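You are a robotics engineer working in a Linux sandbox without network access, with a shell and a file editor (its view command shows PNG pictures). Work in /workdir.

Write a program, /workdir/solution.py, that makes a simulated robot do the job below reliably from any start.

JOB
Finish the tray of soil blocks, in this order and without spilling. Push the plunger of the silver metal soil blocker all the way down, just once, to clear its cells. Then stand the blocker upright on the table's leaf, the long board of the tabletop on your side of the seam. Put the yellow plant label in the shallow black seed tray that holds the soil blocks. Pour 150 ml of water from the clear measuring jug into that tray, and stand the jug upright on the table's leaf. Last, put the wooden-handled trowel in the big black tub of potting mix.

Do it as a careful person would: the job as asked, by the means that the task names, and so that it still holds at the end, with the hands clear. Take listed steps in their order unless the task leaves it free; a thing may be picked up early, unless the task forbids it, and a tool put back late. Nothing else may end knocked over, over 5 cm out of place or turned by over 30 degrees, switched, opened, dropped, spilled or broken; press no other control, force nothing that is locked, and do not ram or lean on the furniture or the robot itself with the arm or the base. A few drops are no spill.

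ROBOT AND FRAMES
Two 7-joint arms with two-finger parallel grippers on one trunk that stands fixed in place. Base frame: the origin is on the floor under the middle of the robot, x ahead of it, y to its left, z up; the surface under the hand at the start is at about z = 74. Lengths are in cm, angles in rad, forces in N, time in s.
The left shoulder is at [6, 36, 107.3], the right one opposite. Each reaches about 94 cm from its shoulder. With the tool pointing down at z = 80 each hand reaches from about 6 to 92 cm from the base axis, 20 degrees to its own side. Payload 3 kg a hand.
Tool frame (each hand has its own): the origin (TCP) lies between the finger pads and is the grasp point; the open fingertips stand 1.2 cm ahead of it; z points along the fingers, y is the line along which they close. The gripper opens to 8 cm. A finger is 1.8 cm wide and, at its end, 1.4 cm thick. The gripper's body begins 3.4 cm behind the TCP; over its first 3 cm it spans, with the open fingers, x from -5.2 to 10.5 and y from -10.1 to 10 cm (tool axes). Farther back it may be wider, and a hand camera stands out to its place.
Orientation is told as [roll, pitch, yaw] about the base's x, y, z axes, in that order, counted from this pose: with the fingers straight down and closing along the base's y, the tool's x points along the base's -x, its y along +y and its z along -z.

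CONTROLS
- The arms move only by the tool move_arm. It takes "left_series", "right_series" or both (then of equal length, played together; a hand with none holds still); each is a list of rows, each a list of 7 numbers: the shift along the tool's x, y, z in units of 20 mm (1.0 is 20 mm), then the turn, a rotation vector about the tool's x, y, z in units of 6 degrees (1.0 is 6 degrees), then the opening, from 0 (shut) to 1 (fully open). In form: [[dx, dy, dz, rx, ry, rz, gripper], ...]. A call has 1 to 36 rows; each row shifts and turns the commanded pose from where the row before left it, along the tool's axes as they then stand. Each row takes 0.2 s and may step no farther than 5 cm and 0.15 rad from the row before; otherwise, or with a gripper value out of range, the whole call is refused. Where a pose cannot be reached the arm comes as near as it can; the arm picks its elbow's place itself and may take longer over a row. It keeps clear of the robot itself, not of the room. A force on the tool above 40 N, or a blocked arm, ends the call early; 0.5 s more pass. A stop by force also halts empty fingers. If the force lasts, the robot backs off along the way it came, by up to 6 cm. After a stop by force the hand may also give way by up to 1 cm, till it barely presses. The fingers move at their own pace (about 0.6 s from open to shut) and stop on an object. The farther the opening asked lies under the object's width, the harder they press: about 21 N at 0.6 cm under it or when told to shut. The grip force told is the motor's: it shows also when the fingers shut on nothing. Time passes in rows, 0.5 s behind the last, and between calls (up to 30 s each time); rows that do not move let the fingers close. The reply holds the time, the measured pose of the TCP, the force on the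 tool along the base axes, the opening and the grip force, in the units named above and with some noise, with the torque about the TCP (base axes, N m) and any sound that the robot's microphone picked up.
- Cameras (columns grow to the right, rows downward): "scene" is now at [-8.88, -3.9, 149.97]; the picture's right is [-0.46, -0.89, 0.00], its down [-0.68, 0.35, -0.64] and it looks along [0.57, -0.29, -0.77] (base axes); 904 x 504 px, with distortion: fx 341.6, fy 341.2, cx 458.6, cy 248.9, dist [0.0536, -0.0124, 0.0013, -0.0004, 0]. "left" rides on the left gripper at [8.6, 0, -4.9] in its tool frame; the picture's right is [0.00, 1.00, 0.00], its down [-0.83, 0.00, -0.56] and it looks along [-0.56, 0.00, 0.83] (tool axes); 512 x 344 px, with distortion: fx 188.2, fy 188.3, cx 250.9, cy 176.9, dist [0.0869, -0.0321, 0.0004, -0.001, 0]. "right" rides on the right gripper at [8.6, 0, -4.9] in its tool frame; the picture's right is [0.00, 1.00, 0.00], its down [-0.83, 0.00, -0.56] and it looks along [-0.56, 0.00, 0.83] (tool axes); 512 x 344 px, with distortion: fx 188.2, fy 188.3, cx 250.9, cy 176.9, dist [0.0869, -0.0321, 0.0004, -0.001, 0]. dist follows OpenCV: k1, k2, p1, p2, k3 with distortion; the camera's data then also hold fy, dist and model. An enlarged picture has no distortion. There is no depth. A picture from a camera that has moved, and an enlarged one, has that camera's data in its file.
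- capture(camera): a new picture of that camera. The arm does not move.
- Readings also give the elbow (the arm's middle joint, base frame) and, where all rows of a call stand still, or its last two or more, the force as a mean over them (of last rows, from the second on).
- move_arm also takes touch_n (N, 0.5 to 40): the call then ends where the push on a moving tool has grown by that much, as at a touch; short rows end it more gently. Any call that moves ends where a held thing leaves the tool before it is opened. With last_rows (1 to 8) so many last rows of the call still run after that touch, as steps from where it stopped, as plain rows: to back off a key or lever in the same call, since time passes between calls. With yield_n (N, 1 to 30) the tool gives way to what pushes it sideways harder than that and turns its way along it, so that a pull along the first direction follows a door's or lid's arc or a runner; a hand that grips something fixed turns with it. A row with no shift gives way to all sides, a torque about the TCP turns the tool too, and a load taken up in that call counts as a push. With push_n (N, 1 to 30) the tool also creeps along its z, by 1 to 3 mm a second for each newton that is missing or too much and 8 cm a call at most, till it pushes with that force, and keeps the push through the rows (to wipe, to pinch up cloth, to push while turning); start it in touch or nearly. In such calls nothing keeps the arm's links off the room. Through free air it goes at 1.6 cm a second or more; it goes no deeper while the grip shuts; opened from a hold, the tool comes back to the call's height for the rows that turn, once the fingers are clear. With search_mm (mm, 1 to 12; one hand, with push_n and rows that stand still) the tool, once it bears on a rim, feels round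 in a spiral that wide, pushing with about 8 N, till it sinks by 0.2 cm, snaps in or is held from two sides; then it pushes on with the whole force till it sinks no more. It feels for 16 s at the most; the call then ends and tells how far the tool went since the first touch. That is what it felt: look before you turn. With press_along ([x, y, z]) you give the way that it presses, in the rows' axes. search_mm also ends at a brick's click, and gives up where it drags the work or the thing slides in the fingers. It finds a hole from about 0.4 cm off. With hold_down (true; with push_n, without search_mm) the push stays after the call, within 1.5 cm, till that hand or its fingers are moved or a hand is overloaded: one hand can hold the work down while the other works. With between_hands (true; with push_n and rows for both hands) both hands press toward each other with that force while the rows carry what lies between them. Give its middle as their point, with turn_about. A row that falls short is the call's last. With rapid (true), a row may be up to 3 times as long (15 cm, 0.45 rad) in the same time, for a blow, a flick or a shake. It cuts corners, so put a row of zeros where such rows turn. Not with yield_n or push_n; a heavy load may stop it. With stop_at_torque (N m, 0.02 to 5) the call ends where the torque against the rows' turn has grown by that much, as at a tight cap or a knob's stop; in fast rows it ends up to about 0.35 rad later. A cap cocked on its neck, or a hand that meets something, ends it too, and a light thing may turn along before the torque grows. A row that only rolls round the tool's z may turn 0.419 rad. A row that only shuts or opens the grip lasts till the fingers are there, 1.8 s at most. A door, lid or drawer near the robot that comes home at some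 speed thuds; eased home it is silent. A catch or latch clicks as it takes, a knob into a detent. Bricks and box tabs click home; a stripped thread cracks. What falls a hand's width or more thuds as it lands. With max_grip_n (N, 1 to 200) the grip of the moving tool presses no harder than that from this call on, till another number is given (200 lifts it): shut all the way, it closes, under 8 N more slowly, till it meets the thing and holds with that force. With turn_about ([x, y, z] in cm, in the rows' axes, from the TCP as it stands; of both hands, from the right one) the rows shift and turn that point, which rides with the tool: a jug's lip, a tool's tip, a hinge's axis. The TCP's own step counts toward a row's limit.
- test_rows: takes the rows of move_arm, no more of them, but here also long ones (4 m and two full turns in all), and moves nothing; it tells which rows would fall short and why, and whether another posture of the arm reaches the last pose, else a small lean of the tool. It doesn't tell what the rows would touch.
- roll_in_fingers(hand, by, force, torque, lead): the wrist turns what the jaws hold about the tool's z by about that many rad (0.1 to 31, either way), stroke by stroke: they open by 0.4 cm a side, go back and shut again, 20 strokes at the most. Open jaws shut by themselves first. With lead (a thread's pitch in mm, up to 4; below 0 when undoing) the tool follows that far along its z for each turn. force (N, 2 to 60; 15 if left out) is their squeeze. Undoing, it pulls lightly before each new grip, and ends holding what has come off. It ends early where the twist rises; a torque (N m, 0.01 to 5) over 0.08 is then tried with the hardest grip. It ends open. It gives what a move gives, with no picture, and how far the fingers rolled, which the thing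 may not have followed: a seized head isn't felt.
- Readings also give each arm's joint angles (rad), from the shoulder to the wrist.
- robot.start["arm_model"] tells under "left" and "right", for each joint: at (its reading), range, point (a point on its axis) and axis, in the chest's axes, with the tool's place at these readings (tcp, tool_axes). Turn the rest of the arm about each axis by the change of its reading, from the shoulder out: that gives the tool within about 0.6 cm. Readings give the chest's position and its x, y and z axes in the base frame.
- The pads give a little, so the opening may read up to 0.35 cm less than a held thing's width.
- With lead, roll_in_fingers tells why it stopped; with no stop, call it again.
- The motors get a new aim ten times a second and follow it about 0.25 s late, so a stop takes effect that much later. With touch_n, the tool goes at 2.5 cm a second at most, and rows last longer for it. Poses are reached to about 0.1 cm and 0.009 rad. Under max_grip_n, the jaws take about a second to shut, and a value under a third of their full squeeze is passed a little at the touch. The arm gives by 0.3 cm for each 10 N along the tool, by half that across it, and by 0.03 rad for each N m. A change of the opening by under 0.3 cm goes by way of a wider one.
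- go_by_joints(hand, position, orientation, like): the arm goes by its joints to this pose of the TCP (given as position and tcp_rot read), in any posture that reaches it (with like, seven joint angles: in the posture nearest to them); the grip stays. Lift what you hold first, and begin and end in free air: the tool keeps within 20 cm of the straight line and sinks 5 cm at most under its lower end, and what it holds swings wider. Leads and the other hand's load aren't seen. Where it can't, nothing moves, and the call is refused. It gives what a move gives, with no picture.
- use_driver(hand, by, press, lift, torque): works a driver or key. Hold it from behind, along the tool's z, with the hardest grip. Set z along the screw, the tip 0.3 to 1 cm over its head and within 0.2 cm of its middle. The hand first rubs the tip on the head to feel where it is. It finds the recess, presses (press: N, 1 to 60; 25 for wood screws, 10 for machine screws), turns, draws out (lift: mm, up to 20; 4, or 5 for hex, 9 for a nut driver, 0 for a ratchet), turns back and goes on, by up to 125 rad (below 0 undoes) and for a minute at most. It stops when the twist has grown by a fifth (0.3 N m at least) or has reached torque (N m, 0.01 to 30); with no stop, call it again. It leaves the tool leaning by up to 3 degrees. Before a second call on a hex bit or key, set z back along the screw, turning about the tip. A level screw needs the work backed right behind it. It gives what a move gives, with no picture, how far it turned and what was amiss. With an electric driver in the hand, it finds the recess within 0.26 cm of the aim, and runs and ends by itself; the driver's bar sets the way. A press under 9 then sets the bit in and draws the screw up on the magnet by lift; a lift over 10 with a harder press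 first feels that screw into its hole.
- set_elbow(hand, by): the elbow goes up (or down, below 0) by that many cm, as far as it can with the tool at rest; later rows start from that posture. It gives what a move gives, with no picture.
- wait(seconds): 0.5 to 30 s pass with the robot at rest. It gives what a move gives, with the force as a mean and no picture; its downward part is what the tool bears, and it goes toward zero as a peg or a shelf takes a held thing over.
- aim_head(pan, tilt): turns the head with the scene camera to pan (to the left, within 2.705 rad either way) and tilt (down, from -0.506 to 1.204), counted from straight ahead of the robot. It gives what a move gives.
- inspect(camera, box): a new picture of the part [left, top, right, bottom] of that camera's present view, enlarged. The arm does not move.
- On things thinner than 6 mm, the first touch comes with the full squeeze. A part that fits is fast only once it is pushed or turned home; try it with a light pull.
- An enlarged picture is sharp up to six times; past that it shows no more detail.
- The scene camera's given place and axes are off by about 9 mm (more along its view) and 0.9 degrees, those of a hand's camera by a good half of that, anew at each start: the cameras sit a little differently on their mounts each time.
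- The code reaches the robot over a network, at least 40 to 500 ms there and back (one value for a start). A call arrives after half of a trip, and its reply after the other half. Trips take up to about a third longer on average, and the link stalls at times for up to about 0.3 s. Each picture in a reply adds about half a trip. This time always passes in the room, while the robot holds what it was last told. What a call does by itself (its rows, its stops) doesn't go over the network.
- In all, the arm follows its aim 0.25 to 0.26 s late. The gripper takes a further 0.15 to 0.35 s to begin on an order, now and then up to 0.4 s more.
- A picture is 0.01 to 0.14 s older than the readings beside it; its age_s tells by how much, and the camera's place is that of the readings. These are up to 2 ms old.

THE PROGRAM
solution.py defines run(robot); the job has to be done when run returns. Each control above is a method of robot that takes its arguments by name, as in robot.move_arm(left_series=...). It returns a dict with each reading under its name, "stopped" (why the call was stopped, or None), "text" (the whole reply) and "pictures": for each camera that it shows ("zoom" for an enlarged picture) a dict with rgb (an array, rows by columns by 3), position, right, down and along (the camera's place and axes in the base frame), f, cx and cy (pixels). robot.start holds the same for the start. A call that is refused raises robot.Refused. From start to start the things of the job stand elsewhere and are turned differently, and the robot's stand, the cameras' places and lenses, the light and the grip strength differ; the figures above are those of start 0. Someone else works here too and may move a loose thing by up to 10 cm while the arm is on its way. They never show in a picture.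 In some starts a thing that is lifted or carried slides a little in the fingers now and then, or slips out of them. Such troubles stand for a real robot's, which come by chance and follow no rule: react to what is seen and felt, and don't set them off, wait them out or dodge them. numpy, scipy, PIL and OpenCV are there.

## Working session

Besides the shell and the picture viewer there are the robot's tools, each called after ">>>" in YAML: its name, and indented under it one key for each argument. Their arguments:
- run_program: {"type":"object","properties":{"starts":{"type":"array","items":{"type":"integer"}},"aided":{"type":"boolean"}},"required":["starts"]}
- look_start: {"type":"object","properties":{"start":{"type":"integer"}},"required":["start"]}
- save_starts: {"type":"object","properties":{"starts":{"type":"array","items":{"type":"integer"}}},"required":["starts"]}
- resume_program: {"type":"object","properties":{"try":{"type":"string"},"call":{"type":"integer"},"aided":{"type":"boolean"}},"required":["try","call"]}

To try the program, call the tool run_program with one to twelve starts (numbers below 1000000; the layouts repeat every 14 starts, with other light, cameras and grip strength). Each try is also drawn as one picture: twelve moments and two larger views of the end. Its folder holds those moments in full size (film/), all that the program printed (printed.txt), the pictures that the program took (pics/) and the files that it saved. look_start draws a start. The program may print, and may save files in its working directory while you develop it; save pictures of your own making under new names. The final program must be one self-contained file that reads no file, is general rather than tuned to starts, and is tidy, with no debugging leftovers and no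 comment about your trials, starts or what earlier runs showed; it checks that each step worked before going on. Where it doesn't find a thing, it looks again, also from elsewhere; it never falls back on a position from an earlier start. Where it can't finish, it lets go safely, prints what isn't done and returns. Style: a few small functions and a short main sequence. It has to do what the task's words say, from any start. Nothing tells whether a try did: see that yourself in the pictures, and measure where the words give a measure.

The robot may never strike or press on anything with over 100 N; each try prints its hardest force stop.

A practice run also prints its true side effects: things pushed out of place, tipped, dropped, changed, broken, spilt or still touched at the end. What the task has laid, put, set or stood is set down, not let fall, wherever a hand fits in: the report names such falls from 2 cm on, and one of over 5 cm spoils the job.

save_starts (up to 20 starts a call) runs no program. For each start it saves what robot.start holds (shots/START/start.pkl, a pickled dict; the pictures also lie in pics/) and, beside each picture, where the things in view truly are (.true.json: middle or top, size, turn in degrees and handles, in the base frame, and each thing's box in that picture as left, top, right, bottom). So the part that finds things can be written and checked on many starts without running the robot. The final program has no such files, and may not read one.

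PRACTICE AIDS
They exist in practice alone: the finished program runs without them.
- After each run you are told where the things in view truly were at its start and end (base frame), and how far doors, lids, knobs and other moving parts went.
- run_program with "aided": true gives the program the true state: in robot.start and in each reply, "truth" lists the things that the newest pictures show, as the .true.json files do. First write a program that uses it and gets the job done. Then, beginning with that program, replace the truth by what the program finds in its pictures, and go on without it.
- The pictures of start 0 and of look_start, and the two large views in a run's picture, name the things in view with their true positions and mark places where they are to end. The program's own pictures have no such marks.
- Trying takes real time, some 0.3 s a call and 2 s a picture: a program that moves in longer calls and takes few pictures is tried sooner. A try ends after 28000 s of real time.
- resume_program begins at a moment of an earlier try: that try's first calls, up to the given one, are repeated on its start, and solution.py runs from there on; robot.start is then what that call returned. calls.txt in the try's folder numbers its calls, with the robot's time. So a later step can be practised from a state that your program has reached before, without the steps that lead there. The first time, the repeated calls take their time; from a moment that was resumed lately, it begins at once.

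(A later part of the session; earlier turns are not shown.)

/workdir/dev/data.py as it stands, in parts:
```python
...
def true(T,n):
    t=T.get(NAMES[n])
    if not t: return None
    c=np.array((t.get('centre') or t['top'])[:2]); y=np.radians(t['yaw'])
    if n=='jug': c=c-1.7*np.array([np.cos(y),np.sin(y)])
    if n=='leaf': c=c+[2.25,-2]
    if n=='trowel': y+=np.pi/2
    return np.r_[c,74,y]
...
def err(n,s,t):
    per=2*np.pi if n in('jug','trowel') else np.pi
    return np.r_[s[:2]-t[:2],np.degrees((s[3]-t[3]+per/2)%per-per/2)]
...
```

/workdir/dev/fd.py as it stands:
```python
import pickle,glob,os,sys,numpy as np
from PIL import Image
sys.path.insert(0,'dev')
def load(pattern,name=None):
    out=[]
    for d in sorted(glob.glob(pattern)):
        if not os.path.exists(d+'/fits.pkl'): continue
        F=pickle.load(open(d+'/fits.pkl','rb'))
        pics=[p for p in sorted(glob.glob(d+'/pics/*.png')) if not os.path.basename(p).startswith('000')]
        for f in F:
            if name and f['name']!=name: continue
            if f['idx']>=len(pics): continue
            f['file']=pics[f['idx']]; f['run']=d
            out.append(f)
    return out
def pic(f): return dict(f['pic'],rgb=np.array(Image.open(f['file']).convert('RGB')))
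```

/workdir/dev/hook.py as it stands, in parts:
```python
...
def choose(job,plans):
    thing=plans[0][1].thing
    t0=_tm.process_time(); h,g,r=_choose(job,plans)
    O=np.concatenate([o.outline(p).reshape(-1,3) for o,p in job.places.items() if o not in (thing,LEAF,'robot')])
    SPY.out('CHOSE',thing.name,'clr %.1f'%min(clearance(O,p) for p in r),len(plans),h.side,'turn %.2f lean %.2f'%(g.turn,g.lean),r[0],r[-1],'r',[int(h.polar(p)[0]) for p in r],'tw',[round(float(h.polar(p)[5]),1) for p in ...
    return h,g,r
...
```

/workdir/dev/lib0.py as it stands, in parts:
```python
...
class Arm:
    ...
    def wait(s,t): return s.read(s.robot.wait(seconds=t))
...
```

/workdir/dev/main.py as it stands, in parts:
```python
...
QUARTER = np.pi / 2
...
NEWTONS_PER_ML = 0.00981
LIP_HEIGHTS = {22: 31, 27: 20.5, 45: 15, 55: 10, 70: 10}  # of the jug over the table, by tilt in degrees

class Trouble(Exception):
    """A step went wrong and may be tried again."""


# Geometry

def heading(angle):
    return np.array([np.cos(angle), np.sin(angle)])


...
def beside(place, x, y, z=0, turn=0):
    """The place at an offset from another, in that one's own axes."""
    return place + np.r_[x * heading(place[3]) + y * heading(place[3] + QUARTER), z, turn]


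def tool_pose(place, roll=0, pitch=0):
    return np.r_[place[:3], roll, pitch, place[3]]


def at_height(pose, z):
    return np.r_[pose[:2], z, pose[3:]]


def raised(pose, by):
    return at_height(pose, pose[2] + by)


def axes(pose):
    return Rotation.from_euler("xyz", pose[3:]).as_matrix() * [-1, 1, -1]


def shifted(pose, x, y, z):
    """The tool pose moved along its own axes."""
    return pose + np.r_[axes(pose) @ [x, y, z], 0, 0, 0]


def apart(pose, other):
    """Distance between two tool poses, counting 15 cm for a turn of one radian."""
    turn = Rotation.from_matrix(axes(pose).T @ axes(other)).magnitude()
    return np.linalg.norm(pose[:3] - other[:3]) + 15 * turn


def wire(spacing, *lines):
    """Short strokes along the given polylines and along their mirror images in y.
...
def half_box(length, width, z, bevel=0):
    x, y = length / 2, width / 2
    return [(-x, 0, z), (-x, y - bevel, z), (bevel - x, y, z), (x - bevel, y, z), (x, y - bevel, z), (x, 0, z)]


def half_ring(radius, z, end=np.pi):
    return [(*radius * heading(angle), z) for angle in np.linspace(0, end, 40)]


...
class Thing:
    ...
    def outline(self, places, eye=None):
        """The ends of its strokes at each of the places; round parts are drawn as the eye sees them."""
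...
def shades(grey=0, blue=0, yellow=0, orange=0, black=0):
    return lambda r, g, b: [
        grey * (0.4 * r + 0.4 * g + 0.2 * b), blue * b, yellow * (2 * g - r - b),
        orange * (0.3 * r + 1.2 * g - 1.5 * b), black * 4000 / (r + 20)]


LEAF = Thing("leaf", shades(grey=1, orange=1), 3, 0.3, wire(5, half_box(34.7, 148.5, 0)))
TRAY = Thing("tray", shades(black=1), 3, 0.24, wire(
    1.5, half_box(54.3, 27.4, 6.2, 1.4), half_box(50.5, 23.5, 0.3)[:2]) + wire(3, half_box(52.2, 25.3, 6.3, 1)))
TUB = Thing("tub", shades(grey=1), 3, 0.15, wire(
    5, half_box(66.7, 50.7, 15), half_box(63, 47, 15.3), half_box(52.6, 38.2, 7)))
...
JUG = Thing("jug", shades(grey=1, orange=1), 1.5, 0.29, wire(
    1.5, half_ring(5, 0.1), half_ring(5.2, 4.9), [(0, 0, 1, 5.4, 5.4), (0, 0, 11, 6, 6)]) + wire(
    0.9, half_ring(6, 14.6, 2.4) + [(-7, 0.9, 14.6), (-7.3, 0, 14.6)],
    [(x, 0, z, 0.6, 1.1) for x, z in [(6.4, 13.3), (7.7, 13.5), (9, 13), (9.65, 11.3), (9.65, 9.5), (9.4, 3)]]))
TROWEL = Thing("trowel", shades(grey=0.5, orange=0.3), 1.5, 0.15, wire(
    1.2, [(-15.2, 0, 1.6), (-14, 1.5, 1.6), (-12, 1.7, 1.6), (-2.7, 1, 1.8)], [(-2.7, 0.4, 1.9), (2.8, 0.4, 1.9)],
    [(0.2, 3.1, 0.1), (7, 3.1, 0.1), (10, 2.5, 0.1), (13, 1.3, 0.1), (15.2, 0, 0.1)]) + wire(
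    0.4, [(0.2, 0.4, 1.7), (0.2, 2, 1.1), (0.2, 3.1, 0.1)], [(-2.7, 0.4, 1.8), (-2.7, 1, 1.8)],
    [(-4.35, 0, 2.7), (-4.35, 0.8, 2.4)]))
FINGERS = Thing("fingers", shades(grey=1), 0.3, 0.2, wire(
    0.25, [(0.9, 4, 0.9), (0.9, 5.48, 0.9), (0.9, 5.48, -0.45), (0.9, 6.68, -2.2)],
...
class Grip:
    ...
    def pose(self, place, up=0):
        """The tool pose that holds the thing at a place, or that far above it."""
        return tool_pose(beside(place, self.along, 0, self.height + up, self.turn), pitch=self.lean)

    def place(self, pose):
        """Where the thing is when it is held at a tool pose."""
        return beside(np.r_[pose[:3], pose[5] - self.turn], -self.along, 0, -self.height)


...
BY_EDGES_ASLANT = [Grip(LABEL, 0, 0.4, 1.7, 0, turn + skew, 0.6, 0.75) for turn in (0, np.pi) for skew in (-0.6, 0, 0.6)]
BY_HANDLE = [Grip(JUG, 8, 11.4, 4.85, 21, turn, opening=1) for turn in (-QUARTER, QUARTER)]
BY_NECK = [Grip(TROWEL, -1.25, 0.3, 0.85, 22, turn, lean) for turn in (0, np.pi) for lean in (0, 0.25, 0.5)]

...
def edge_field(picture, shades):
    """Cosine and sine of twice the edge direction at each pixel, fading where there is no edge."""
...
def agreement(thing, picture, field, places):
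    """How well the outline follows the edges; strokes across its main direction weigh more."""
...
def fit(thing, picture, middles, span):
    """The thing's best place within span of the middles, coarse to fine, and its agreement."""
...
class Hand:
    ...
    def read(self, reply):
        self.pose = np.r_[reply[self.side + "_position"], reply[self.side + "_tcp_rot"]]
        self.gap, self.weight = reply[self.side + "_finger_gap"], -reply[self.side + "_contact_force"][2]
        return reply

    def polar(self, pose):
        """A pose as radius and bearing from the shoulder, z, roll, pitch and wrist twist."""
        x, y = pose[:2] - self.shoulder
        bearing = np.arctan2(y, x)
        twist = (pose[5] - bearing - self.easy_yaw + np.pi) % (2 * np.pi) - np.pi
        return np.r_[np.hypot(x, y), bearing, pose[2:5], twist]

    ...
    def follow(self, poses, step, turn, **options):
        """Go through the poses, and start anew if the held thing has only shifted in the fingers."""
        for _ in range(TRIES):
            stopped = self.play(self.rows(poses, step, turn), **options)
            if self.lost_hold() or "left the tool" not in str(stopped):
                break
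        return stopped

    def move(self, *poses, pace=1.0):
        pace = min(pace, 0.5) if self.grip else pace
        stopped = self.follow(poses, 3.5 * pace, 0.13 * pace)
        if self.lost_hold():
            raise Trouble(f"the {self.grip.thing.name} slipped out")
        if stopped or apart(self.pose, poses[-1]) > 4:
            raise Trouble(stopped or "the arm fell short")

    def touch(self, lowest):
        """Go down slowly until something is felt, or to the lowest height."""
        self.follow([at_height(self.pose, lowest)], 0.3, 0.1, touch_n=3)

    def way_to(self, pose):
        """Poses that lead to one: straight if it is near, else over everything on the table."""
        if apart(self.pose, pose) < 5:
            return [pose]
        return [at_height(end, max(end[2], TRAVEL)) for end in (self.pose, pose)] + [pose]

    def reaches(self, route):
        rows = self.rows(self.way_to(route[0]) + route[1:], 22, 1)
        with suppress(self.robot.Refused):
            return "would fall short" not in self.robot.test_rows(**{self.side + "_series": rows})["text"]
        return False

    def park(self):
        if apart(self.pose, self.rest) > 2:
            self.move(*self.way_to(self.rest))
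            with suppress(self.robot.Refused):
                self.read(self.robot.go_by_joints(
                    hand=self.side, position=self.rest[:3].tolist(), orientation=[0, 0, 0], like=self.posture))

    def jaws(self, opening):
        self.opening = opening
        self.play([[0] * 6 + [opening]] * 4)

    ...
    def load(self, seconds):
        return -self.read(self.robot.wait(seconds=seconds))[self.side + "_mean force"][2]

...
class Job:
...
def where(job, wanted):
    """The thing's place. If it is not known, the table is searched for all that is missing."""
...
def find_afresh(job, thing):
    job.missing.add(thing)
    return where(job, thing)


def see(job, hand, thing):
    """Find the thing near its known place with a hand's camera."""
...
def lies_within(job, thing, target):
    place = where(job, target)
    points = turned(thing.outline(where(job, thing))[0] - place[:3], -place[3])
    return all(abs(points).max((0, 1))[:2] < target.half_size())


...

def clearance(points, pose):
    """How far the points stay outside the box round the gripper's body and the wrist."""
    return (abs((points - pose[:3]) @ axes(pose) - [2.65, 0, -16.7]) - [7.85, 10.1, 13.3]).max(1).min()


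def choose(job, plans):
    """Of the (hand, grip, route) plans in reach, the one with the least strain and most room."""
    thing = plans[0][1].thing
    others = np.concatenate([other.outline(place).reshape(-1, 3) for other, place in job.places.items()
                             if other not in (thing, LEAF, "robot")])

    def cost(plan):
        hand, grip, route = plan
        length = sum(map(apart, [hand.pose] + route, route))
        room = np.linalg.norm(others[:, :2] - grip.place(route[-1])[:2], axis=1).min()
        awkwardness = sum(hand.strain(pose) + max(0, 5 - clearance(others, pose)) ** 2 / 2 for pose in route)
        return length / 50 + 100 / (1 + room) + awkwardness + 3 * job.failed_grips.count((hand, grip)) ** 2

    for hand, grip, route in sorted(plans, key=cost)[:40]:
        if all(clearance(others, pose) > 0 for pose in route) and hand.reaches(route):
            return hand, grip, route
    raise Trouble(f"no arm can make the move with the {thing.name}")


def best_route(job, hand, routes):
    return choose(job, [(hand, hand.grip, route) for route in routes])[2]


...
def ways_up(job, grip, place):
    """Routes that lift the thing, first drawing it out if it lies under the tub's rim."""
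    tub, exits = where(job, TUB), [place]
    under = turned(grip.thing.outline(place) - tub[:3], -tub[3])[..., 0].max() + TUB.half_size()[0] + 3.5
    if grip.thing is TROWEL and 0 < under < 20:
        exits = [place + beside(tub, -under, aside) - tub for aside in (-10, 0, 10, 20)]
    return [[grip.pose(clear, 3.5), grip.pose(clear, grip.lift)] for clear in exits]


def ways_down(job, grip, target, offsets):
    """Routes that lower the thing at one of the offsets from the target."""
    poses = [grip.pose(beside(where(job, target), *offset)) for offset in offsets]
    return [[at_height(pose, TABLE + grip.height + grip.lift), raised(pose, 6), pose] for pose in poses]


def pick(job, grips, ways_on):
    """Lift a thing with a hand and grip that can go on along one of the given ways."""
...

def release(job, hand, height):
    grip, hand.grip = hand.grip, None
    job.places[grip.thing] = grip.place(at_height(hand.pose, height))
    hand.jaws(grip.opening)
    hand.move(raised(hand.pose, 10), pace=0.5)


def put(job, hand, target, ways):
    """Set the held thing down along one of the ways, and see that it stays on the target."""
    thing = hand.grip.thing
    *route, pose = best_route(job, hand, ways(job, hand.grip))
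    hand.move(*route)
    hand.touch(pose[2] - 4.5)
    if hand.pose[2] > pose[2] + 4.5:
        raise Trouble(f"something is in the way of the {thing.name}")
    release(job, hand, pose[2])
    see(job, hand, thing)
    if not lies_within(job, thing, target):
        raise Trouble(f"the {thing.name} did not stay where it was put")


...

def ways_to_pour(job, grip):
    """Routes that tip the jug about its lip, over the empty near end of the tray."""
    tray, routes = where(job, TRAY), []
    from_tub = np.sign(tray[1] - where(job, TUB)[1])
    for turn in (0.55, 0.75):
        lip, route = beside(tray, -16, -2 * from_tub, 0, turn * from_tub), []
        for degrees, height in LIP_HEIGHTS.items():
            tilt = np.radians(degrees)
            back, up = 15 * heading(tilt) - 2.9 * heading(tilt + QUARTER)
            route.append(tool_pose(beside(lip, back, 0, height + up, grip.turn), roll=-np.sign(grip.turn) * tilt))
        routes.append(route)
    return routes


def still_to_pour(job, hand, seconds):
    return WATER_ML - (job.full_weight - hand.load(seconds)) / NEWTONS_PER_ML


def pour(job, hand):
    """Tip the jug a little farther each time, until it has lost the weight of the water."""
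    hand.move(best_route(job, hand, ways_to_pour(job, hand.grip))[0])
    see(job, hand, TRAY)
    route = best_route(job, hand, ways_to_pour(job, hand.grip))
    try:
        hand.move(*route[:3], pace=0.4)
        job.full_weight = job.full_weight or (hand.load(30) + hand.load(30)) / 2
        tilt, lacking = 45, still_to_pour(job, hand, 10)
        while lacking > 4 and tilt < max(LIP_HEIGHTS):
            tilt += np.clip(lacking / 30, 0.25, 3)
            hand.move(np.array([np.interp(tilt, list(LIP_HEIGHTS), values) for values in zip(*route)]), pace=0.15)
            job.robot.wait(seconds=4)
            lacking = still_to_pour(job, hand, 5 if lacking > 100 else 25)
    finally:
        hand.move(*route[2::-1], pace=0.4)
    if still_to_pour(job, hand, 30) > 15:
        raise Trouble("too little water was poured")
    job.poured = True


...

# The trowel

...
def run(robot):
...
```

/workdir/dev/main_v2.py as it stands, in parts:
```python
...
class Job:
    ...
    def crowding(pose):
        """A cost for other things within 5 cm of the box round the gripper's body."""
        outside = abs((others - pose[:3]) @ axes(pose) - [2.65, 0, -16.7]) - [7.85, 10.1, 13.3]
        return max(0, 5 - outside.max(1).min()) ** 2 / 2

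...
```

View /workdir/runs/022_start128/pics/009_scene.png

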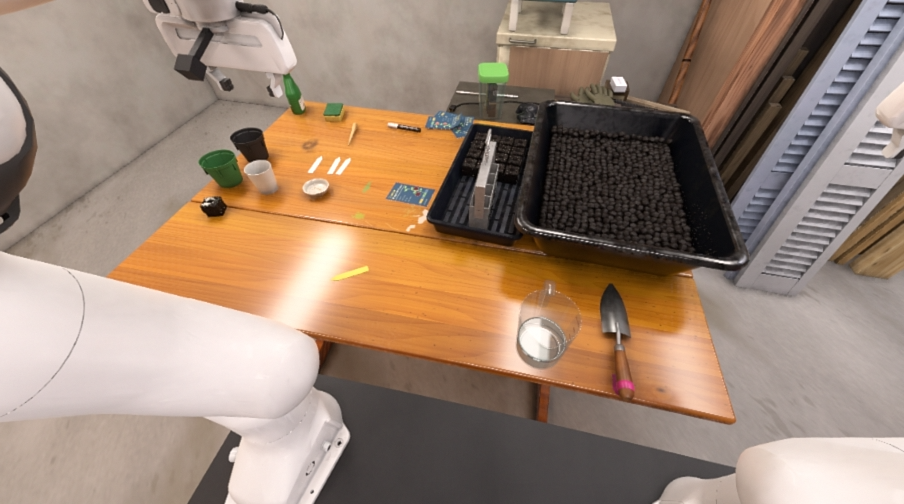

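```bash
cd /workdir; cat > dev/k1.py <<'E'
import sys,time; sys.path.insert(0,'dev')
from fd import *
import data
from main import *
np.set_printoptions(precision=2,suppress=True,linewidth=200)
P=[]
for d in sorted(glob.glob('runs/01[479]_*')+glob.glob('runs/02[12]_*')):
    P+=[p for p in data.run(d) if p['cam']=='scene'][:1]
for sh in (dict(grey=1,orange=1),dict(orange=.5),dict(orange=.25),dict(orange=.3,grey=.3)):
    th=Thing('leaf',shades(**sh),3,.3,LEAF.strokes); R=[]
    for p in P:
        t=data.true(p['T'],'leaf'); pl,s=fit(th,p,np.array([40,0,74,0.]),(20,60,0,.4)); R.append((s,*data.err('leaf',pl,t)))
    R=np.array(R); print(sh,len(R),'score',np.percentile(R[:,0],[0,50]),'mean',np.median(R[:,1:],0),'worst',np.sort(abs(R[:,1:]),0)[-3:].T.round(1).tolist(),flush=True)
E
cat > dev/k2.py <<'E'
import sys,time; sys.path.insert(0,'dev')
from fd import *
from main import *
np.set_printoptions(precision=2,suppress=True,linewidth=200)
F=[f for f in load('runs/02[12]_*','trowel')+load('runs/01[79]_*','trowel') if f['who'].startswith(('see/app','check')) and abs(f['err'][:2]).max()<2]
for f in F:
    p=pic(f); fl=edge_field(p,TROWEL.shades); f['r']=cv2.GaussianBlur(fl,(0,0),1)-cv2.GaussianBlur(fl,(0,0),8)/2
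print(len(F))
def model(v):
    return Thing("trowel", TROWEL.shades, 1.5, 0.15, wire(
    1.2, [(-15.2, 0, v[0]), (-14, 1.5, v[0]), (-12, v[14], v[0]), (-2.7, v[15], v[1])], [(-2.7, 0.4, v[2]), (2.8, 0.4, v[2])],
    [(v[6], v[7], v[3]), (7, v[8], v[4]), (10, v[9], v[4]), (13, v[10], v[5]), (v[11], 0, v[5])]) + wire(
    0.4, [(v[6], 0.4, v[12]), (v[6], 2, v[13]), (v[6], v[7], v[3])], [(v[16], 0.4, 1.8), (v[16], 1, 1.8)],
    [(v[17], 0, v[18]), (v[17], 0.8, v[18]-.3)]))
v=np.array([1.6,1.8,1.9,.1,.1,.1,.2,3.1,3.1,2.5,1.3,15.2,1.7,1.1,1.7,1,-2.7,-4.35,2.7])
def sc(v):
    th=model(v); return np.mean([agreement(th,f['pic'],f['r'],f['true'])[0] for f in F])
b=sc(v); print(b)
for it in range(3):
    for i in range(len(v)):
        base=v.copy()
        for d in (-.5,-.3,-.2,-.1,.1,.2,.3,.5):
            w=base.copy(); w[i]+=d; s=sc(w)
            if s>b+2e-4: b,v=s,w
    print(b,v,flush=True)
E
python3 dev/k1.py > /tmp/k1 2>&1 & python3 dev/k2.py; wait; cat /tmp/k1
```

```text
37
0.23389548
0.34714854 [ 1.6   1.5   1.6   0.6   0.4   0.6   0.3   3.1   3.1   2.5   1.5  15.2   1.9   1.4   1.7   1.   -2.9  -4.55  2.8 ]
0.36571926 [ 1.7   1.5   1.6   0.8   0.4   0.6   0.2   3.1   3.1   2.5   1.5  15.2   2.    1.5   1.7   1.   -2.9  -4.55  2.8 ]
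0.37911654 [ 1.7   1.5   1.6   0.9   0.4   0.6   0.1   3.1   3.1   2.5   1.5  15.2   2.    1.6   1.7   1.   -2.9  -4.55  2.8 ]
{'grey': 1, 'orange': 1} 28 score [0.36 0.46] mean [ 0.11  1.47 -0.76] worst [[2.4, 2.5, 2.7], [4.6, 7.3, 34.5], [2.1, 2.4, 3.3]]
{'orange': 0.5} 28 score [0.27 0.35] mean [-0.12  1.23 -0.76] worst [[2.1, 2.8, 5.8], [3.6, 4.5, 6.3], [2.4, 2.9, 5.0]]
{'orange': 0.25} 28 score [0.19 0.25] mean [-0.12  1.28 -0.76] worst [[5.9, 7.0, 8.2], [3.6, 3.8, 4.3], [2.4, 3.3, 5.0]]
{'orange': 0.3, 'grey': 0.3} 28 score [0.3  0.38] mean [-0.12  1.42 -0.65] worst [[2.4, 2.5, 2.5], [4.2, 6.6, 34.3], [2.0, 2.0, 3.5]]
```

```bash
cd /workdir; python3 - <<'E'
s=open('dev/main.py').read()
a=s.index('TROWEL = Thing'); b=s.index('FINGERS = Thing')
s=s[:a]+'''TROWEL = Thing("trowel", shades(grey=0.5, orange=0.3), 1.5, 0.15, wire(
    1.2, [(-15.2, 0, 1.7), (-14, 1.5, 1.7), (-12, 1.7, 1.7), (-2.9, 1, 1.5)], [(-2.9, 0.4, 1.6), (2.8, 0.4, 1.6)],
    [(0.1, 3.1, 0.9), (7, 3.1, 0.45), (10, 2.5, 0.4), (13, 1.5, 0.6), (15.2, 0, 0.6)]) + wire(
    0.4, [(0.1, 0.4, 2), (0.1, 2, 1.6), (0.1, 3.1, 0.9)], [(-2.9, 0.4, 1.8), (-2.9, 1, 1.8)],
    [(-4.55, 0, 2.8), (-4.55, 0.8, 2.5)]))
'''+s[b:]
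s=s.replace("Grip(TROWEL, -1.25,","Grip(TROWEL, -1.4,")
open('dev/main.py','w').write(s)
k=open('dev/k1.py').read()
k=k.replace("for sh in (dict(grey=1,orange=1),dict(orange=.5),dict(orange=.25),dict(orange=.3,grey=.3)):","END=wire(5,[(-17.35,74.25,0),(17.35,74.25,0)])\nfor sh,ex in ((dict(orange=1),[]),(dict(orange=2),[]),(dict(orange=.8,grey=.15),[]),(dict(orange=1,grey=.3),END)):").replace("LEAF.strokes)","LEAF.strokes+ex)")
open('dev/k1.py','w').write(k)
E
cat > dev/k3.py <<'E'
import sys,time; sys.path.insert(0,'dev')
from fd import *
import main as M
np.set_printoptions(precision=2,suppress=True,linewidth=200)
name=sys.argv[1]; th=[t for t in M.AREAS if t.name==name][0]; R={}
for pat in sys.argv[2:]:
  for f in load('runs/'+pat,name):
    p,s=M.fit(th,pic(f),f['middles'],f['span']); t=f['true']; per=2*np.pi if name in('jug','trowel') else np.pi
    e=np.r_[p[:2]-t[:2],np.degrees((p[3]-t[3]+per/2)%per-per/2)]
    if np.hypot(*e[:2])>4.5 or abs(e[2])>10: print(f['file'],f['who'],e,'%.2f'%s)
    else: R.setdefault(f['who'].split('/')[0] if f['who'][0]!='s' else f['who'],[]).append((s,*e))
for k,v in R.items(): v=np.array(v); print(k,len(v),'q',np.percentile(v[:,0],[0,50]),'mean',v[:,1:].mean(0),'max',abs(v[:,1:]).max(0))
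E
python3 dev/k1.py > /tmp/k1 2>&1 & python3 dev/k3.py trowel '02[12]_*' '01[79]_*'; wait; cat /tmp/k1
```

```text
runs/022_start128/pics/009_scene.png where/find_afresh [ 17.51 118.64 -34.88] 0.27
runs/022_start133/pics/177_right.png check_unmoved/lower_onto [ 0.82 -9.62 -2.9 ] 0.09
where 54 q [0.42 0.48] mean [0.01 0.04 0.84] max [2.13 2.18 3.08]
see/approach 21 q [0.32 0.58] mean [-0.02 -0.03  0.11] max [1.48 0.18 0.65]
check_unmoved 16 q [0.26 0.36] mean [ 0.02 -0.01  0.19] max [0.1  0.09 0.81]
see/put 14 q [0.56 0.64] mean [-0.07  0.03 -0.  ] max [0.59 0.27 0.73]
{'orange': 1} 28 score [0.32 0.41] mean [-0.03  1.16 -0.87] worst [[2.8, 5.7, 6.9], [3.8, 4.9, 6.2], [2.2, 2.3, 2.8]]
{'orange': 2} 28 score [0.35 0.44] mean [ 0.11  1.16 -1.14] worst [[6.3, 6.8, 8.1], [3.1, 3.1, 5.4], [2.2, 2.3, 2.9]]
{'orange': 0.8, 'grey': 0.15} 28 score [0.34 0.41] mean [-0.06  1.19 -0.81] worst [[2.1, 2.2, 2.7], [4.0, 4.7, 6.3], [2.3, 2.3, 2.4]]
{'orange': 1, 'grey': 0.3} 28 score [0.35 0.44] mean [-0.02  1.23 -0.87] worst [[2.2, 2.7, 6.9], [4.0, 4.7, 6.4], [2.2, 2.3, 2.4]]
```

```bash
cd /workdir; ./sp 022_start132 "STEP water" "STEP lay_trowel" 150 | grep -B6 -A12 "slipped" | cut -c1-150;  ./sp 022_start138 "STEP lay_label" "STEP water" 190 | grep -B6 -A3 "slipped";  ./sp 022_start139 "STEP lay_trowel" "STEP with" 190 | grep -B4 -A3 "slipped"; grep -h "force on the tool" runs/022_*/spy.txt | grep -v "as much as was asked" | cut -c1-260 | head -5
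```

```text
  #111 move l 279.7 [38.27 7.64 85.47] [0.00 -0.00 -0.38] [-0.55 0.11 1.87] gap 4.86 23.0 q [0.3 0.1 0.4 2.6 -0.1 0.4 0.4] 
      TRUE measuring jug [36.0 1.8 81.3] 67.0 0
  #112 move l 281.9 [38.23 7.69 88.76] [0.0 0.00 -0.37] [0.6 0.3 -5.3] gap 4.82 21.4 q [0.3 -0.0 0.5 2.6 0.0 0.5 0.3] 
      TRUE measuring jug [35.9 2.0 84.2] 67.0 2
  #113 move l 284.2 [38.17 7.61 97.31] [-0.00 0.0 -0.37] [-0.1 0.7 -0.3] gap 0.01 17.8 q [0.3 -0.2 0.4 2.6 0.1 0.8 0.2] | stopped in row 8 (left hand)
      TRUE measuring jug [36.6 3.9 81.2] 66.0 0
TROUBLE Trouble('the jug slipped out')
  #114 move l 286.6 [38.18 7.61 97.27] [-0.00 0.0 -0.37] [-0.08 0.02 -0.07] gap 7.95 0.0 q [0.3 -0.2 0.4 2.6 0.1 0.8 0.2] 
  #115 move l 288.6 [38.1 7.65 107.29] [-0.00 -0.00 -0.37] [-0.7 0.4 -0.5] gap 7.95 0.1 q [0.3 -0.4 0.4 2.4 0.2 1.1 0.2] 
  #116 move l 293.0 [48.03 51.97 120.06] [-0.00 -0.00 0.0] [-0.2 -0.3 0.7] gap 7.95 0.1 q [-0.1 -0.4 -0.2 2.1 -0.1 1.4 -0.3] 
  #117 go_b l 294.0 [48.02 52.04 120.05] [0.0 -0.00 0.0] [0.6 -0.1 -0.5] gap 7.95 0.1 q [-0.1 -0.4 -0.2 2.1 -0.1 1.4 -0.3] 
FIT where/find_afresh jug [34.15  1.91 74.    1.12] q 0.48 err [-1.76 -0.44 -1.77] 8.6s
CHOSE jug clr 2.1 8 left turn -1.57 lean 0.00 [37.63  9.11 95.9   0.    0.   -0.45] [75.71 15.34 97.1   1.22  0.   -0.89] r [41 41 41 41 76 76 75 74 7
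  #121 move l 309.5 [37.38 9.14 95.87] [-0.00 0.00 -0.44] [-0.7 0.3 0.2] gap 7.95 0.0 q [0.3 -0.2 0.4 2.6 0.1 0.7 0.1] 
FIT see/approach jug [35.88  2.7  74.    1.15] q 0.52 err [-0.03  0.36 -0.11] 1.5s
CHOSE jug clr 2.1 8 left turn -1.57 lean 0.00 [39.15 10.01 95.9   0.    0.   -0.42] [75.71 15.34 97.1   1.22  0.   -0.89] r [42 42 42 42 76 76 75 74 7
  #124 move l 312.8 [39.2 9.94 95.92] [-0.00 0.00 -0.42] [-0.1 -0.4 0.6] gap 7.95 0.0 q [0.3 -0.2 0.4 2.6 0.1 0.7 0.1] 
  #125 move l 320.8 [39.24 9.95 85.39] [-0.00 0.0 -0.42] [-0.8 0.9 0.0] gap 7.95 0.0 q [0.3 0.1 0.4 2.7 -0.1 0.4 0.3] 
FIT check_unmoved/lower_onto jug [35.93  2.56 74.    1.15] q 0.42 err [ 0.02  0.22 -0.11] 0.1s
CHOSE label clr 1.3 16 left turn 0.00 lean 0.00 [45.04 38.76 84.7   0.    0.    0.51] [68.08 10.64 74.7   0.    0.   -1.66] r [39 39 39 39 45 51 58 61 67 67] tw [1.2 -0.5] 0.0s
  #53 move l 119.7 [45.01 38.63 84.62] [0.00 -0.00 0.51] [-0.1 0.0 -0.1] gap 4.85 0.2 q [-0.1 0.0 0.0 2.8 -0.0 0.3 0.5] 
  #54 move l 127.2 [45.22 38.69 75.24] [0.0 -0.00 0.51] [-1.4 -0.4 0.5] gap 4.85 0.0 q [-0.1 0.4 -0.0 2.7 -0.0 0.1 0.5] stopped in row 34 (left hand): the force on the tool changed by as muc
FIT check_unmoved/lower_onto label [47.31 39.98 74.    0.51] q 0.74 err [ 0.01 -0.02 -0.71] 0.1s
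  #56 move l 129.5 [45.23 38.68 75.25] [0.00 0.00 0.51] [0.04 -0.12 -0.07] gap 1.69 32.5 q [-0.1 0.4 0.0 2.7 -0.0 0.1 0.5] 
  #57 move l 130.9 [45.12 38.79 76.41] [0.0 -0.00 0.51] [-0.8 0.3 -0.7] gap 0.0 25.7 q [-0.1 0.3 -0.0 2.7 -0.0 0.1 0.5] stopped in row 4 (left hand): the held thing left the tool; the comman
TROUBLE Trouble('the label slipped out')
  #58 move l 132.9 [45.13 38.78 76.38] [0.00 -0.00 0.51] [-0.06 0.07 0.07] gap 4.85 0.1 q [-0.1 0.3 -0.0 2.7 -0.0 0.1 0.5] 
  #59 move l 134.7 [45.21 38.78 86.39] [0.00 -0.00 0.51] [-0.3 -0.5 0.0] gap 4.85 0.1 q [-0.1 -0.0 0.0 2.8 -0.0 0.4 0.4] 
  #60 move l 138.0 [47.88 52.22 119.83] [-0.00 -0.00 -0.00] [0.1 -0.4 0.8] gap 4.85 0.0 q [-0.1 -0.4 -0.2 2.1 -0.1 1.4 -0.3] 
  #182 move r 676.0 [37.08 -29.75 75.22] [-0.00 -0.00 0.0] [0.7 0.6 0.2] gap 4.86 0.0 q [0.2 0.3 -0.1 2.9 -0.7 -0.1 0.7] | stopped in row 34 (right hand): the force on the tool changed by as
FIT check_unmoved/lower_onto trowel [ 39.25 -29.77  74.    -0.  ] q 0.27 err [ 1.15 -0.07 -0.05] 0.1s
  #184 move r 678.3 [37.07 -29.81 75.24] [-0.00 -0.00 0.0] [0.05 -0.15 0.39] gap 0.88 31.9 q [0.2 0.3 -0.1 2.9 -0.7 -0.1 0.7] 
  #185 move r 680.0 [37.18 -29.79 77.77] [-0.00 -0.00 0.0] [-0.5 1.2 0.4] gap 0.0 21.8 q [-0.0 0.2 0.1 2.9 -0.6 0.0 0.6] 
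TROUBLE Trouble('the trowel slipped out')
  #186 move r 682.1 [37.2 -29.8 77.77] [-0.00 -0.00 0.0] [0.16 -0.13 -0.01] gap 4.78 0.1 q [-0.0 0.2 0.1 2.9 -0.6 0.0 0.6] 
  #187 move r 684.0 [37.16 -29.81 87.96] [-0.00 -0.00 0.0] [-0.4 0.4 0.2] gap 4.78 0.0 q [-0.3 -0.3 0.6 3.0 0.4 0.5 -0.1] 
  #188 move r 688.1 [47.96 -52.25 119.88] [0.00 0.00 -0.00] [0.3 0.2 -0.2] gap 4.78 0.0 q [-0.5 -0.3 0.1 2.1 0.0 1.4 -0.4] 
  #54 move l 129.6 [31.15, 14.65, 75.26] [0.002, 0.0, -1.551] [-0.3, -0.8, -0.4] gap 4.82 0.1 q [0.7, 0.3, -0.0, 2.9, -0.2, -0.0, -0.7] stops so far: 1, the hardest at 40 N | stopped in row 33 (left hand): the force on the tool passed its limit at 40 N (the re
  #142 move r 541.5 [31.69, -24.55, 75.41] [-0.002, 0.243, 0.007] [-0.3, -0.6, 0.3] gap 4.84 0.1 q [0.6, 0.3, -0.1, 2.9, 0.5, 0.3, -0.0] stops so far: 1, the hardest at 40 N | stopped in row 33 (right hand): the force on the tool passed its limit at 40 N (the 
  #54 move l 145.7 [36.33, 29.35, 75.24] [0.0, 0.0, -1.085] [0.3, -0.3, 0.5] gap 4.79 0.1 q [0.2, 0.3, 0.1, 2.9, 0.3, -0.1, -1.1] stops so far: 1, the hardest at 40 N | stopped in row 33 (left hand): the force on the tool passed its limit at 40 N (the readings
  #58 move l 139.1 [35.21, 43.92, 75.53] [-0.005, 0.599, -0.152] [-0.5, -0.5, 2.7] gap 5.95 0.0 q [-0.1, 0.4, -0.1, 2.6, -0.2, 0.8, -0.1] stops so far: 1, the hardest at 40 N | stopped in row 33 (left hand): the force on the tool passed its limit at 40 N (the 
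  #54 move l 135.4 [45.58, 33.57, 75.24] [0.004, 0.002, -0.126] [-0.6, -0.6, -0.8] gap 4.75 0.0 q [0.1, 0.4, 0.0, 2.7, -0.0, 0.1, -0.0] stops so far: 1, the hardest at 40 N | stopped in row 33 (left hand): the force on the tool passed its limit at 40 N (the re
```

```bash
cd /workdir; for r in runs/02[12]_*; do echo -n "${r:14} "; grep "CHOSE jug" $r/spy.txt | sed -n 2p | sed -e 's/\[[^]]*\] \[[^]]*\] r/r/' | cut -c1-130; done; echo; ./sp 022_start127 "STEP water" "LACK" 140 | grep -v TRUE | tail -14; grep -h "FIT.* tray" runs/02[12]*/spy.txt | sed -e 's/tray.*q//' | awk '{print $2,$3}' | sort | awk '!s[$1]++'; ./sp 022_start139 "STEP water" "TROUBLE" 170 | tail -5
```

```text
126 CHOSE jug 8 left turn -1.57 lean 0.00 r [55, 55, 55, 55, 75, 75, 74, 73, 72] tw [-1.6, 0.3] 0.0s
137 CHOSE jug 8 left turn -1.57 lean 0.00 r [33, 33, 33, 33, 70, 70, 68, 67, 65] tw [2.3, 0.1] 0.0s
127 CHOSE jug clr 2.4 8 left turn -1.57 lean 0.00 r [55, 55, 55, 55, 80, 80, 79, 77, 75] tw [-2.9, 0.1] 0.0s
128 129 CHOSE jug clr 1.6 8 left turn 1.57 lean 0.00 r [56, 56, 56, 56, 72, 72, 71, 70, 68] tw [2.7, -2.9] 0.0s
130 CHOSE jug clr 2.2 8 left turn -1.57 lean 0.00 r [37, 37, 37, 37, 72, 72, 71, 70, 68] tw [0.1, 0.2] 0.0s
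131 132 CHOSE jug clr 2.1 8 left turn -1.57 lean 0.00 r [42, 42, 42, 42, 76, 76, 75, 74, 72] tw [1.1, 0.2] 0.0s
133 CHOSE jug clr 2.7 8 left turn -1.57 lean 0.00 r [54, 54, 54, 54, 75, 75, 73, 72, 70] tw [0.1, 0.0] 0.0s
134 CHOSE jug clr 1.6 8 left turn -1.57 lean 0.00 r [50, 50, 50, 50, 73, 73, 72, 71, 70] tw [2.0, 0.3] 0.0s
135 136 CHOSE jug clr 1.4 8 left turn -1.57 lean 0.00 r [40, 40, 40, 40, 71, 71, 70, 69, 67] tw [-1.5, 0.1] 0.0s
138 CHOSE jug clr 1.6 8 left turn -1.57 lean 0.00 r [41, 41, 41, 41, 72, 72, 71, 70, 68] tw [-1.5, 0.2] 0.0s
139 CHOSE jug clr 0.1 8 left turn -1.57 lean 0.00 r [54, 54, 54, 54, 78, 78, 77, 76, 74] tw [0.6, 0.3] 0.0s

CHOSE jug clr 2.4 8 left turn -1.57 lean 0.00 [ 26.47 -15.24  95.9    0.     0.    -4.86] [76.71  8.52 97.1   1.22  0.   -1.1 ] r [55 55 55 
  #91 move l 214.4 [26.57 -15.32 95.9] [0.0 0.0 1.42] [0.2 0.4 -0.6] gap 8.01 0.1 q [1.0 0.2 0.2 2.2 -0.0 0.8 -3.6] 
  #92 move l 222.1 [26.55 -15.51 85.52] [0.0 0.0 1.42] [-0.3 -0.5 0.6] gap 8.01 0.1 q [1.0 0.4 0.2 2.2 -0.1 0.6 -3.6] 
FIT check_unmoved/lower_onto jug [ 34.47 -16.27  74.    -3.29] q 0.39 err [-0.01  0.    0.29] 0.1s
  #94 move l 224.3 [26.59 -15.49 85.57] [-0.00 0.0 1.42] [0.19 0.24 0.39] gap 4.87 43.1 q [1.0 0.4 0.2 2.2 -0.1 0.6 -3.6] 
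  #95 move l 226.2 [26.48 -15.16 88.89] [0.00 0.00 1.41] [0.6 -0.3 -5.8] gap 4.77 39.9 q [1.0 0.3 0.2 2.2 -0.1 0.6 -3.6] 
  #96 move l 229.2 [26.43 -15.31 106.38] [-0.00 -0.00 1.41] [1.1 -0.9 -5.7] gap 4.77 39.4 q [0.1 0.0 1.1 2.1 -0.0 1.1 -3.6] 
CHOSE jug clr 2.4 2 left turn -1.57 lean 0.00 [ 83.07  11.75 107.93   0.38   0.    -1.1 ] [76.71  8.52 97.1   1.22  0.   -1.1 ] r [80 80 79 
  #98 move l 237.0 [62.14 -6.71 107.35] [0.24 0.0 -2.57] [-0.5 -0.1 -4.8] gap 4.77 40.1 q [0.2 0.4 0.5 1.6 -0.2 0.9 -1.8] 
  #99 move l 242.2 [82.95 11.86 108.05] [0.38 -0.00 -1.10] [-0.8 -0.2 -6.6] gap 4.77 39.8 q [0.3 0.7 0.1 1.0 -0.4 1.1 -0.6] 
FIT see/pour tray [86.28  6.05 74.   -0.07] q 0.40 err [-0.02  0.05  0.  ] 0.5s
CHOSE jug clr 2.4 2 left turn -1.57 lean 0.00 [ 83.48  12.1  107.93   0.38   0.    -1.09] [77.15  8.8  97.1   1.22  0.   -1.09] r [81 80 79 
  #102 move l 246.3 [81.37 11.04 97.49] [0.77 0.0 -1.08] [0.0 -0.8 -5.1] gap 4.77 39.7 q [0.6 0.7 -0.2 1.5 -0.8 0.6 -0.1] 
LACK 154.1 tilt 44.5 full 4.99
see/look_into 0.46
see/pour 0.27
where/find_afresh 0.44
FIT where/find_afresh jug [34.94 -8.67 74.    0.5 ] q 0.53 err [-1.08 -0.15 -0.1 ] 7.7s
CHOSE jug clr 0.1 8 left turn -1.57 lean 0.00 [41.94 -4.81 95.9   0.    0.   -1.07] [76.02  9.57 97.1   1.22  0.   -0.89] r [54 54 54 54 78 78 77 76 74] tw [0.6 0.3] 0.0s
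  #100 move l 261.1 [41.99 -5.2 96.21] [0.00 -0.00 -1.06] [-0.4 0.7 0.1] gap 7.99 0.2 q [0.7 0.1 0.1 2.2 -0.0 0.8 -0.2] 
FIT see/approach jug [36.06 -8.44 74.    0.48] q 0.45 err [ 0.05  0.09 -1.35] 1.7s
TROUBLE Trouble('no arm can make the move with the jug')
```

```bash
cd /workdir; python3 - <<'E'
s=open('dev/main.py').read()
def rep(a,b):
    global s
    assert s.count(a)==1,(a,s.count(a)); s=s.replace(a,b)
def between(a,b,new):
    global s
    i=s.index(a); j=s.index(b,i); s=s[:i]+new+s[j:]
rep('shades(grey=1, orange=1), 3, 0.3,','shades(grey=0.15, orange=0.8), 3, 0.25,')
rep('shades(black=1), 3, 0.24,','shades(black=1), 3, 0.3,')
rep('orange=0.3), 1.5, 0.15,','orange=0.3), 1.5, 0.2,')
rep("LIP_HEIGHTS = {22: 31, 27: 20.5, 45: 15, 55: 10, 70: 10}","LIP_HEIGHTS = {27: 22, 45: 15, 55: 10, 70: 10}")
rep("4.85, 21, turn","4.85, 4.5, turn")
rep('''    """A step went wrong and may be tried again."""
''','''    """A step went wrong and may be tried again."""


class OutOfReach(Trouble):
    """No hand has a way to make a move."""
''')
rep('raise Trouble(f"no arm can','raise OutOfReach(f"no arm can')
rep("0.3, 0.1, touch_n=3","0.2, 0.1, touch_n=3")
between("    def park(self):","    def jaws",'''    def park(self):
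        """Go to the resting pose, and there into the arm's usual posture."""
        if apart(self.pose, self.rest) > 2:
            stopped = self.follow(self.way_to(self.rest), 3.5, 0.13)
            if stopped:
                raise Trouble(stopped)
            self.read(self.robot.go_by_joints(
                hand=self.side, position=self.rest[:3].tolist(), orientation=[0, 0, 0], like=self.posture))

''')
between("def clearance(","def choose(",'''def crowding(points, pose):
    """A cost for points within 5 cm of the gripper's body; endless if the wrist would meet one."""
    points = (points - pose[:3]) @ axes(pose)
    if np.linalg.norm(points - [0, 0, -24], axis=1).min() < 11:
        return np.inf
    outside = abs(points - [2.65, 0, -16.7]) - [7.85, 10.1, 13.3]
    return max(0, 5 - outside.max(1).min()) ** 2 / 2


''')
rep("max(0, 5 - clearance(others, pose)) ** 2 / 2 for","crowding(others, pose) for")
between("    for hand, grip, route in sorted(plans","    raise OutOf",'''    for plan in sorted(plans, key=cost)[:40]:
        if cost(plan) < np.inf and plan[0].reaches(plan[2]):
            return plan
''')
rep("raised(pose, 6), pose] for pose in poses]","raised(pose, min(6, grip.lift)), pose]\n            for pose in poses]")
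rep("if hand.pose[2] > pose[2] + 4.5:","if hand.pose[2] > route[-1][2] - 1.2:")
between("def release(","def put(",'''def release(job, hand, height):
    """Lift the opened fingers off; if the thing hangs on, they open fully and come off sideways."""
    grip, hand.grip, pose = hand.grip, None, hand.pose
    job.places[grip.thing] = grip.place(at_height(pose, height))
    hand.jaws(grip.opening)
    for aside in (0, 0, 2.5, -2.5):
        free = shifted(pose, aside, 0, 0)
        hand.move(free, raised(free, 3.5), pace=0.25)
        if hand.weight < 3:
            return hand.move(raised(free, 10), pace=0.5)
        hand.move(free, pace=0.15)
        hand.jaws(1)
    hand.grip = grip
    raise Trouble(f"the {grip.thing.name} is caught on a finger")


''')
between("def ways_to_pour(","def still_to_pour(",'''def pouring_pose(grip, lip, degrees):
    """The tool pose that holds the jug tilted, with its lip at a place."""
    tilt = np.radians(degrees)
    back, up = 15 * heading(tilt) - 2.9 * heading(tilt + QUARTER)
    return tool_pose(beside(lip, back, 0, up, grip.turn), roll=-np.sign(grip.turn) * tilt)


def ways_to_pour(job, grip):
    """Routes that bring the jug in low over the tray's near rim and tip it over the empty end."""
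    tray, side = where(job, TRAY), -np.sign(grip.turn)
    steps = [(-55, 18.8, 0), (-44, 24.5, 0)] + [(-16, z, degrees) for degrees, z in LIP_HEIGHTS.items()]
    return [[pouring_pose(grip, beside(tray, x, -2 * side, z, turn * side), degrees) for x, z, degrees in steps]
            for turn in (0.55, 0.75)]


''')
between("def pour(","# The trowel",'''def tip_out(job, hand, poses):
    """Tip the jug a little farther each time, until it has lost the weight of the water."""
    job.full_weight = job.full_weight or (hand.load(30) + hand.load(30)) / 2
    tilt, lacking = 45, still_to_pour(job, hand, 10)
    while lacking > 4 and tilt < max(LIP_HEIGHTS):
        tilt += np.clip(lacking / 30, 0.25, 3)
        hand.move(np.array([np.interp(tilt, list(LIP_HEIGHTS), values) for values in zip(*poses)]), pace=0.15)
        job.robot.wait(seconds=4)
        lacking = still_to_pour(job, hand, 5 if lacking > 100 else 25)


def pour(job, hand):
    route = best_route(job, hand, ways_to_pour(job, hand.grip))
    hand.move(*route[:3])
    see(job, hand, TRAY)
    route[2:] = best_route(job, hand, [way[2:] for way in ways_to_pour(job, hand.grip)])
    hand.move(*route[2:4], pace=0.4)
    try:
        tip_out(job, hand, route[2:])
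    finally:
        hand.move(*route[3::-1], pace=0.4)
    if still_to_pour(job, hand, 30) > 15:
        raise Trouble("too little water was poured")
    job.poured = True


def ways_to_leaf_middle(job, grip):
    return ways_down(job, grip, LEAF, product([-2], range(-16, 17, 8), [0], (0, np.pi)))


def take_jug(job):
    """Lift the jug so that it tips clear of the tub; an awkward handle is first brought round."""
    grips = [BY_HANDLE[int(where(job, TUB)[1] > where(job, TRAY)[1])]]
    with suppress(OutOfReach):
        return pick(job, grips, ways_to_pour)
    put(job, pick(job, BY_HANDLE, ways_to_leaf_middle), LEAF, ways_to_leaf_middle)
    return pick(job, grips, ways_to_pour)


def water_tray(job):
    find_afresh(job, JUG)
    if not job.poured:
        hand = take_jug(job)
        pour(job, hand)
        put(job, hand, LEAF, ways_to_leaf_middle)
    elif not lies_within(job, JUG, LEAF):
        put(job, pick(job, BY_HANDLE, ways_to_leaf_middle), LEAF, ways_to_leaf_middle)


''')
open('dev/main.py','w').write(s)
h=open('dev/hook.py').read()
h=h.replace("'clr %.1f'%min(clearance(O,p) for p in r)","'clr %.1f'%(5-np.sqrt(2*max(crowding(O,p) for p in r)))")
open('dev/hook.py','w').write(h)
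E
./mk
cat > dev/k4.py <<'E'
import sys; sys.path.insert(0,'dev')
from main import *
from scipy.spatial import cKDTree
np.set_printoptions(precision=1,suppress=True,linewidth=200)
class R: start={s+k:v for s in('left','right') for k,v in {'_joint angles':0,'_position':[0,0,0],'_tcp_rot':[0,0,0],'_finger_gap':8,'_contact_force':[0,0,0]}.items()}
rng=np.random.default_rng(0); out=[]
for n in range(300):
    job=Job(R); L=job.hands[0]; lx,ly=rng.choice([35,40]),rng.choice([20,25,30,35,40]); job.missing=set()
    job.places[TRAY]=np.array([lx+46.3,ly-19,74,-.07]); job.places[TUB]=np.array([lx+44.9,ly-54.5,74,-.035])
    jug=np.array([lx+rng.uniform(-11,5),ly+rng.uniform(-45,-10),74,rng.uniform(-np.pi,np.pi)]); g=BY_HANDLE[0]
    T=cKDTree(np.concatenate([Thing('',0,0,0,wire(.7,half_box(66.7,50.7,15,2),half_box(66.7,50.7,13.5,2))).outline(job.places[TUB]).reshape(-1,3),TRAY.outline(job.places[TRAY]).reshape(-1,3)]))
    pts=Thing('',0,0,0,JUG.strokes+wire(1,*[half_ring(5.3+z/20,z) for z in range(0,14,2)])).outline(jug).reshape(-1,3); p0=g.pose(jug); loc=(pts-p0[:3])@axes(p0)
    d0=T.query(pts)[0].min()
    if d0<2: continue
    route=[g.pose(jug,4.5)]+ways_to_pour(job,g)[n%2]; ds=[]
    for a,b in zip(route,route[1:]):
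        m=99
        for r,be,z,ro,pi,tw in np.linspace(L.polar(a),L.polar(b),12):
            p=np.r_[L.shoulder+r*heading(be),z,ro,pi,tw+be+L.easy_yaw]; m=min(m,T.query(loc@axes(p).T+p[:3])[0].min())
        ds.append(m)
    out.append([lx,ly,jug[0]-lx,jug[1]-ly,np.degrees(jug[3]),d0,*ds])
out=np.array(out); print(out[np.argsort(out[:,6])[:8]]); print(out.min(0))
E
python3 dev/k4.py
```

```text
[[ 40.   30.    2.3 -44.7 -48.6   3.4   0.6   7.6   3.5   2.8   0.8   0.8]
 [ 40.   30.    1.6 -41.8  28.4   2.6   1.8   6.9   3.5   3.9   2.3   2.3]
 [ 40.   30.    0.9 -38.8 -40.3   4.1   1.9   6.9   3.5   3.9   2.3   2.3]
 [ 35.   30.   -0.6 -38.7 -10.9   3.7   2.1   6.9   3.5   3.9   2.3   2.3]
 [ 40.   20.    0.6 -41.9 -37.8   4.    2.1   7.6   3.5   2.8   0.8   0.8]
 [ 40.   25.    3.2 -37.   44.3   2.7   2.2   7.6   3.5   2.8   0.8   0.8]
 [ 40.   40.    1.5 -28.  -27.9   2.9   2.3   7.6   3.5   2.8   0.8   0.8]
 [ 40.   30.    4.2 -34.1  92.3   2.1   2.3   6.9   3.5   3.9   2.3   2.3]]
[  35.    20.   -11.   -44.9 -179.9    2.1    0.6    6.9    3.5    2.8    0.8    0.8]
```

```bash
cd /workdir; sed -i 's/x, -2 \* side, z/x, -3 * side, z/; s/for turn in (0.55, 0.75)\]/for turn in (0.55, 0.7)]/; s/if grip.thing is TROWEL and 0 < under/if grip.thing is not LABEL and 0 < under/' dev/main.py; python3 dev/k4.py | tail -1; ./mk
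```

```text
[  35.    20.   -11.   -44.9 -179.9    2.1    0.8    6.9    3.5    3.7    2.1    2.1]
```

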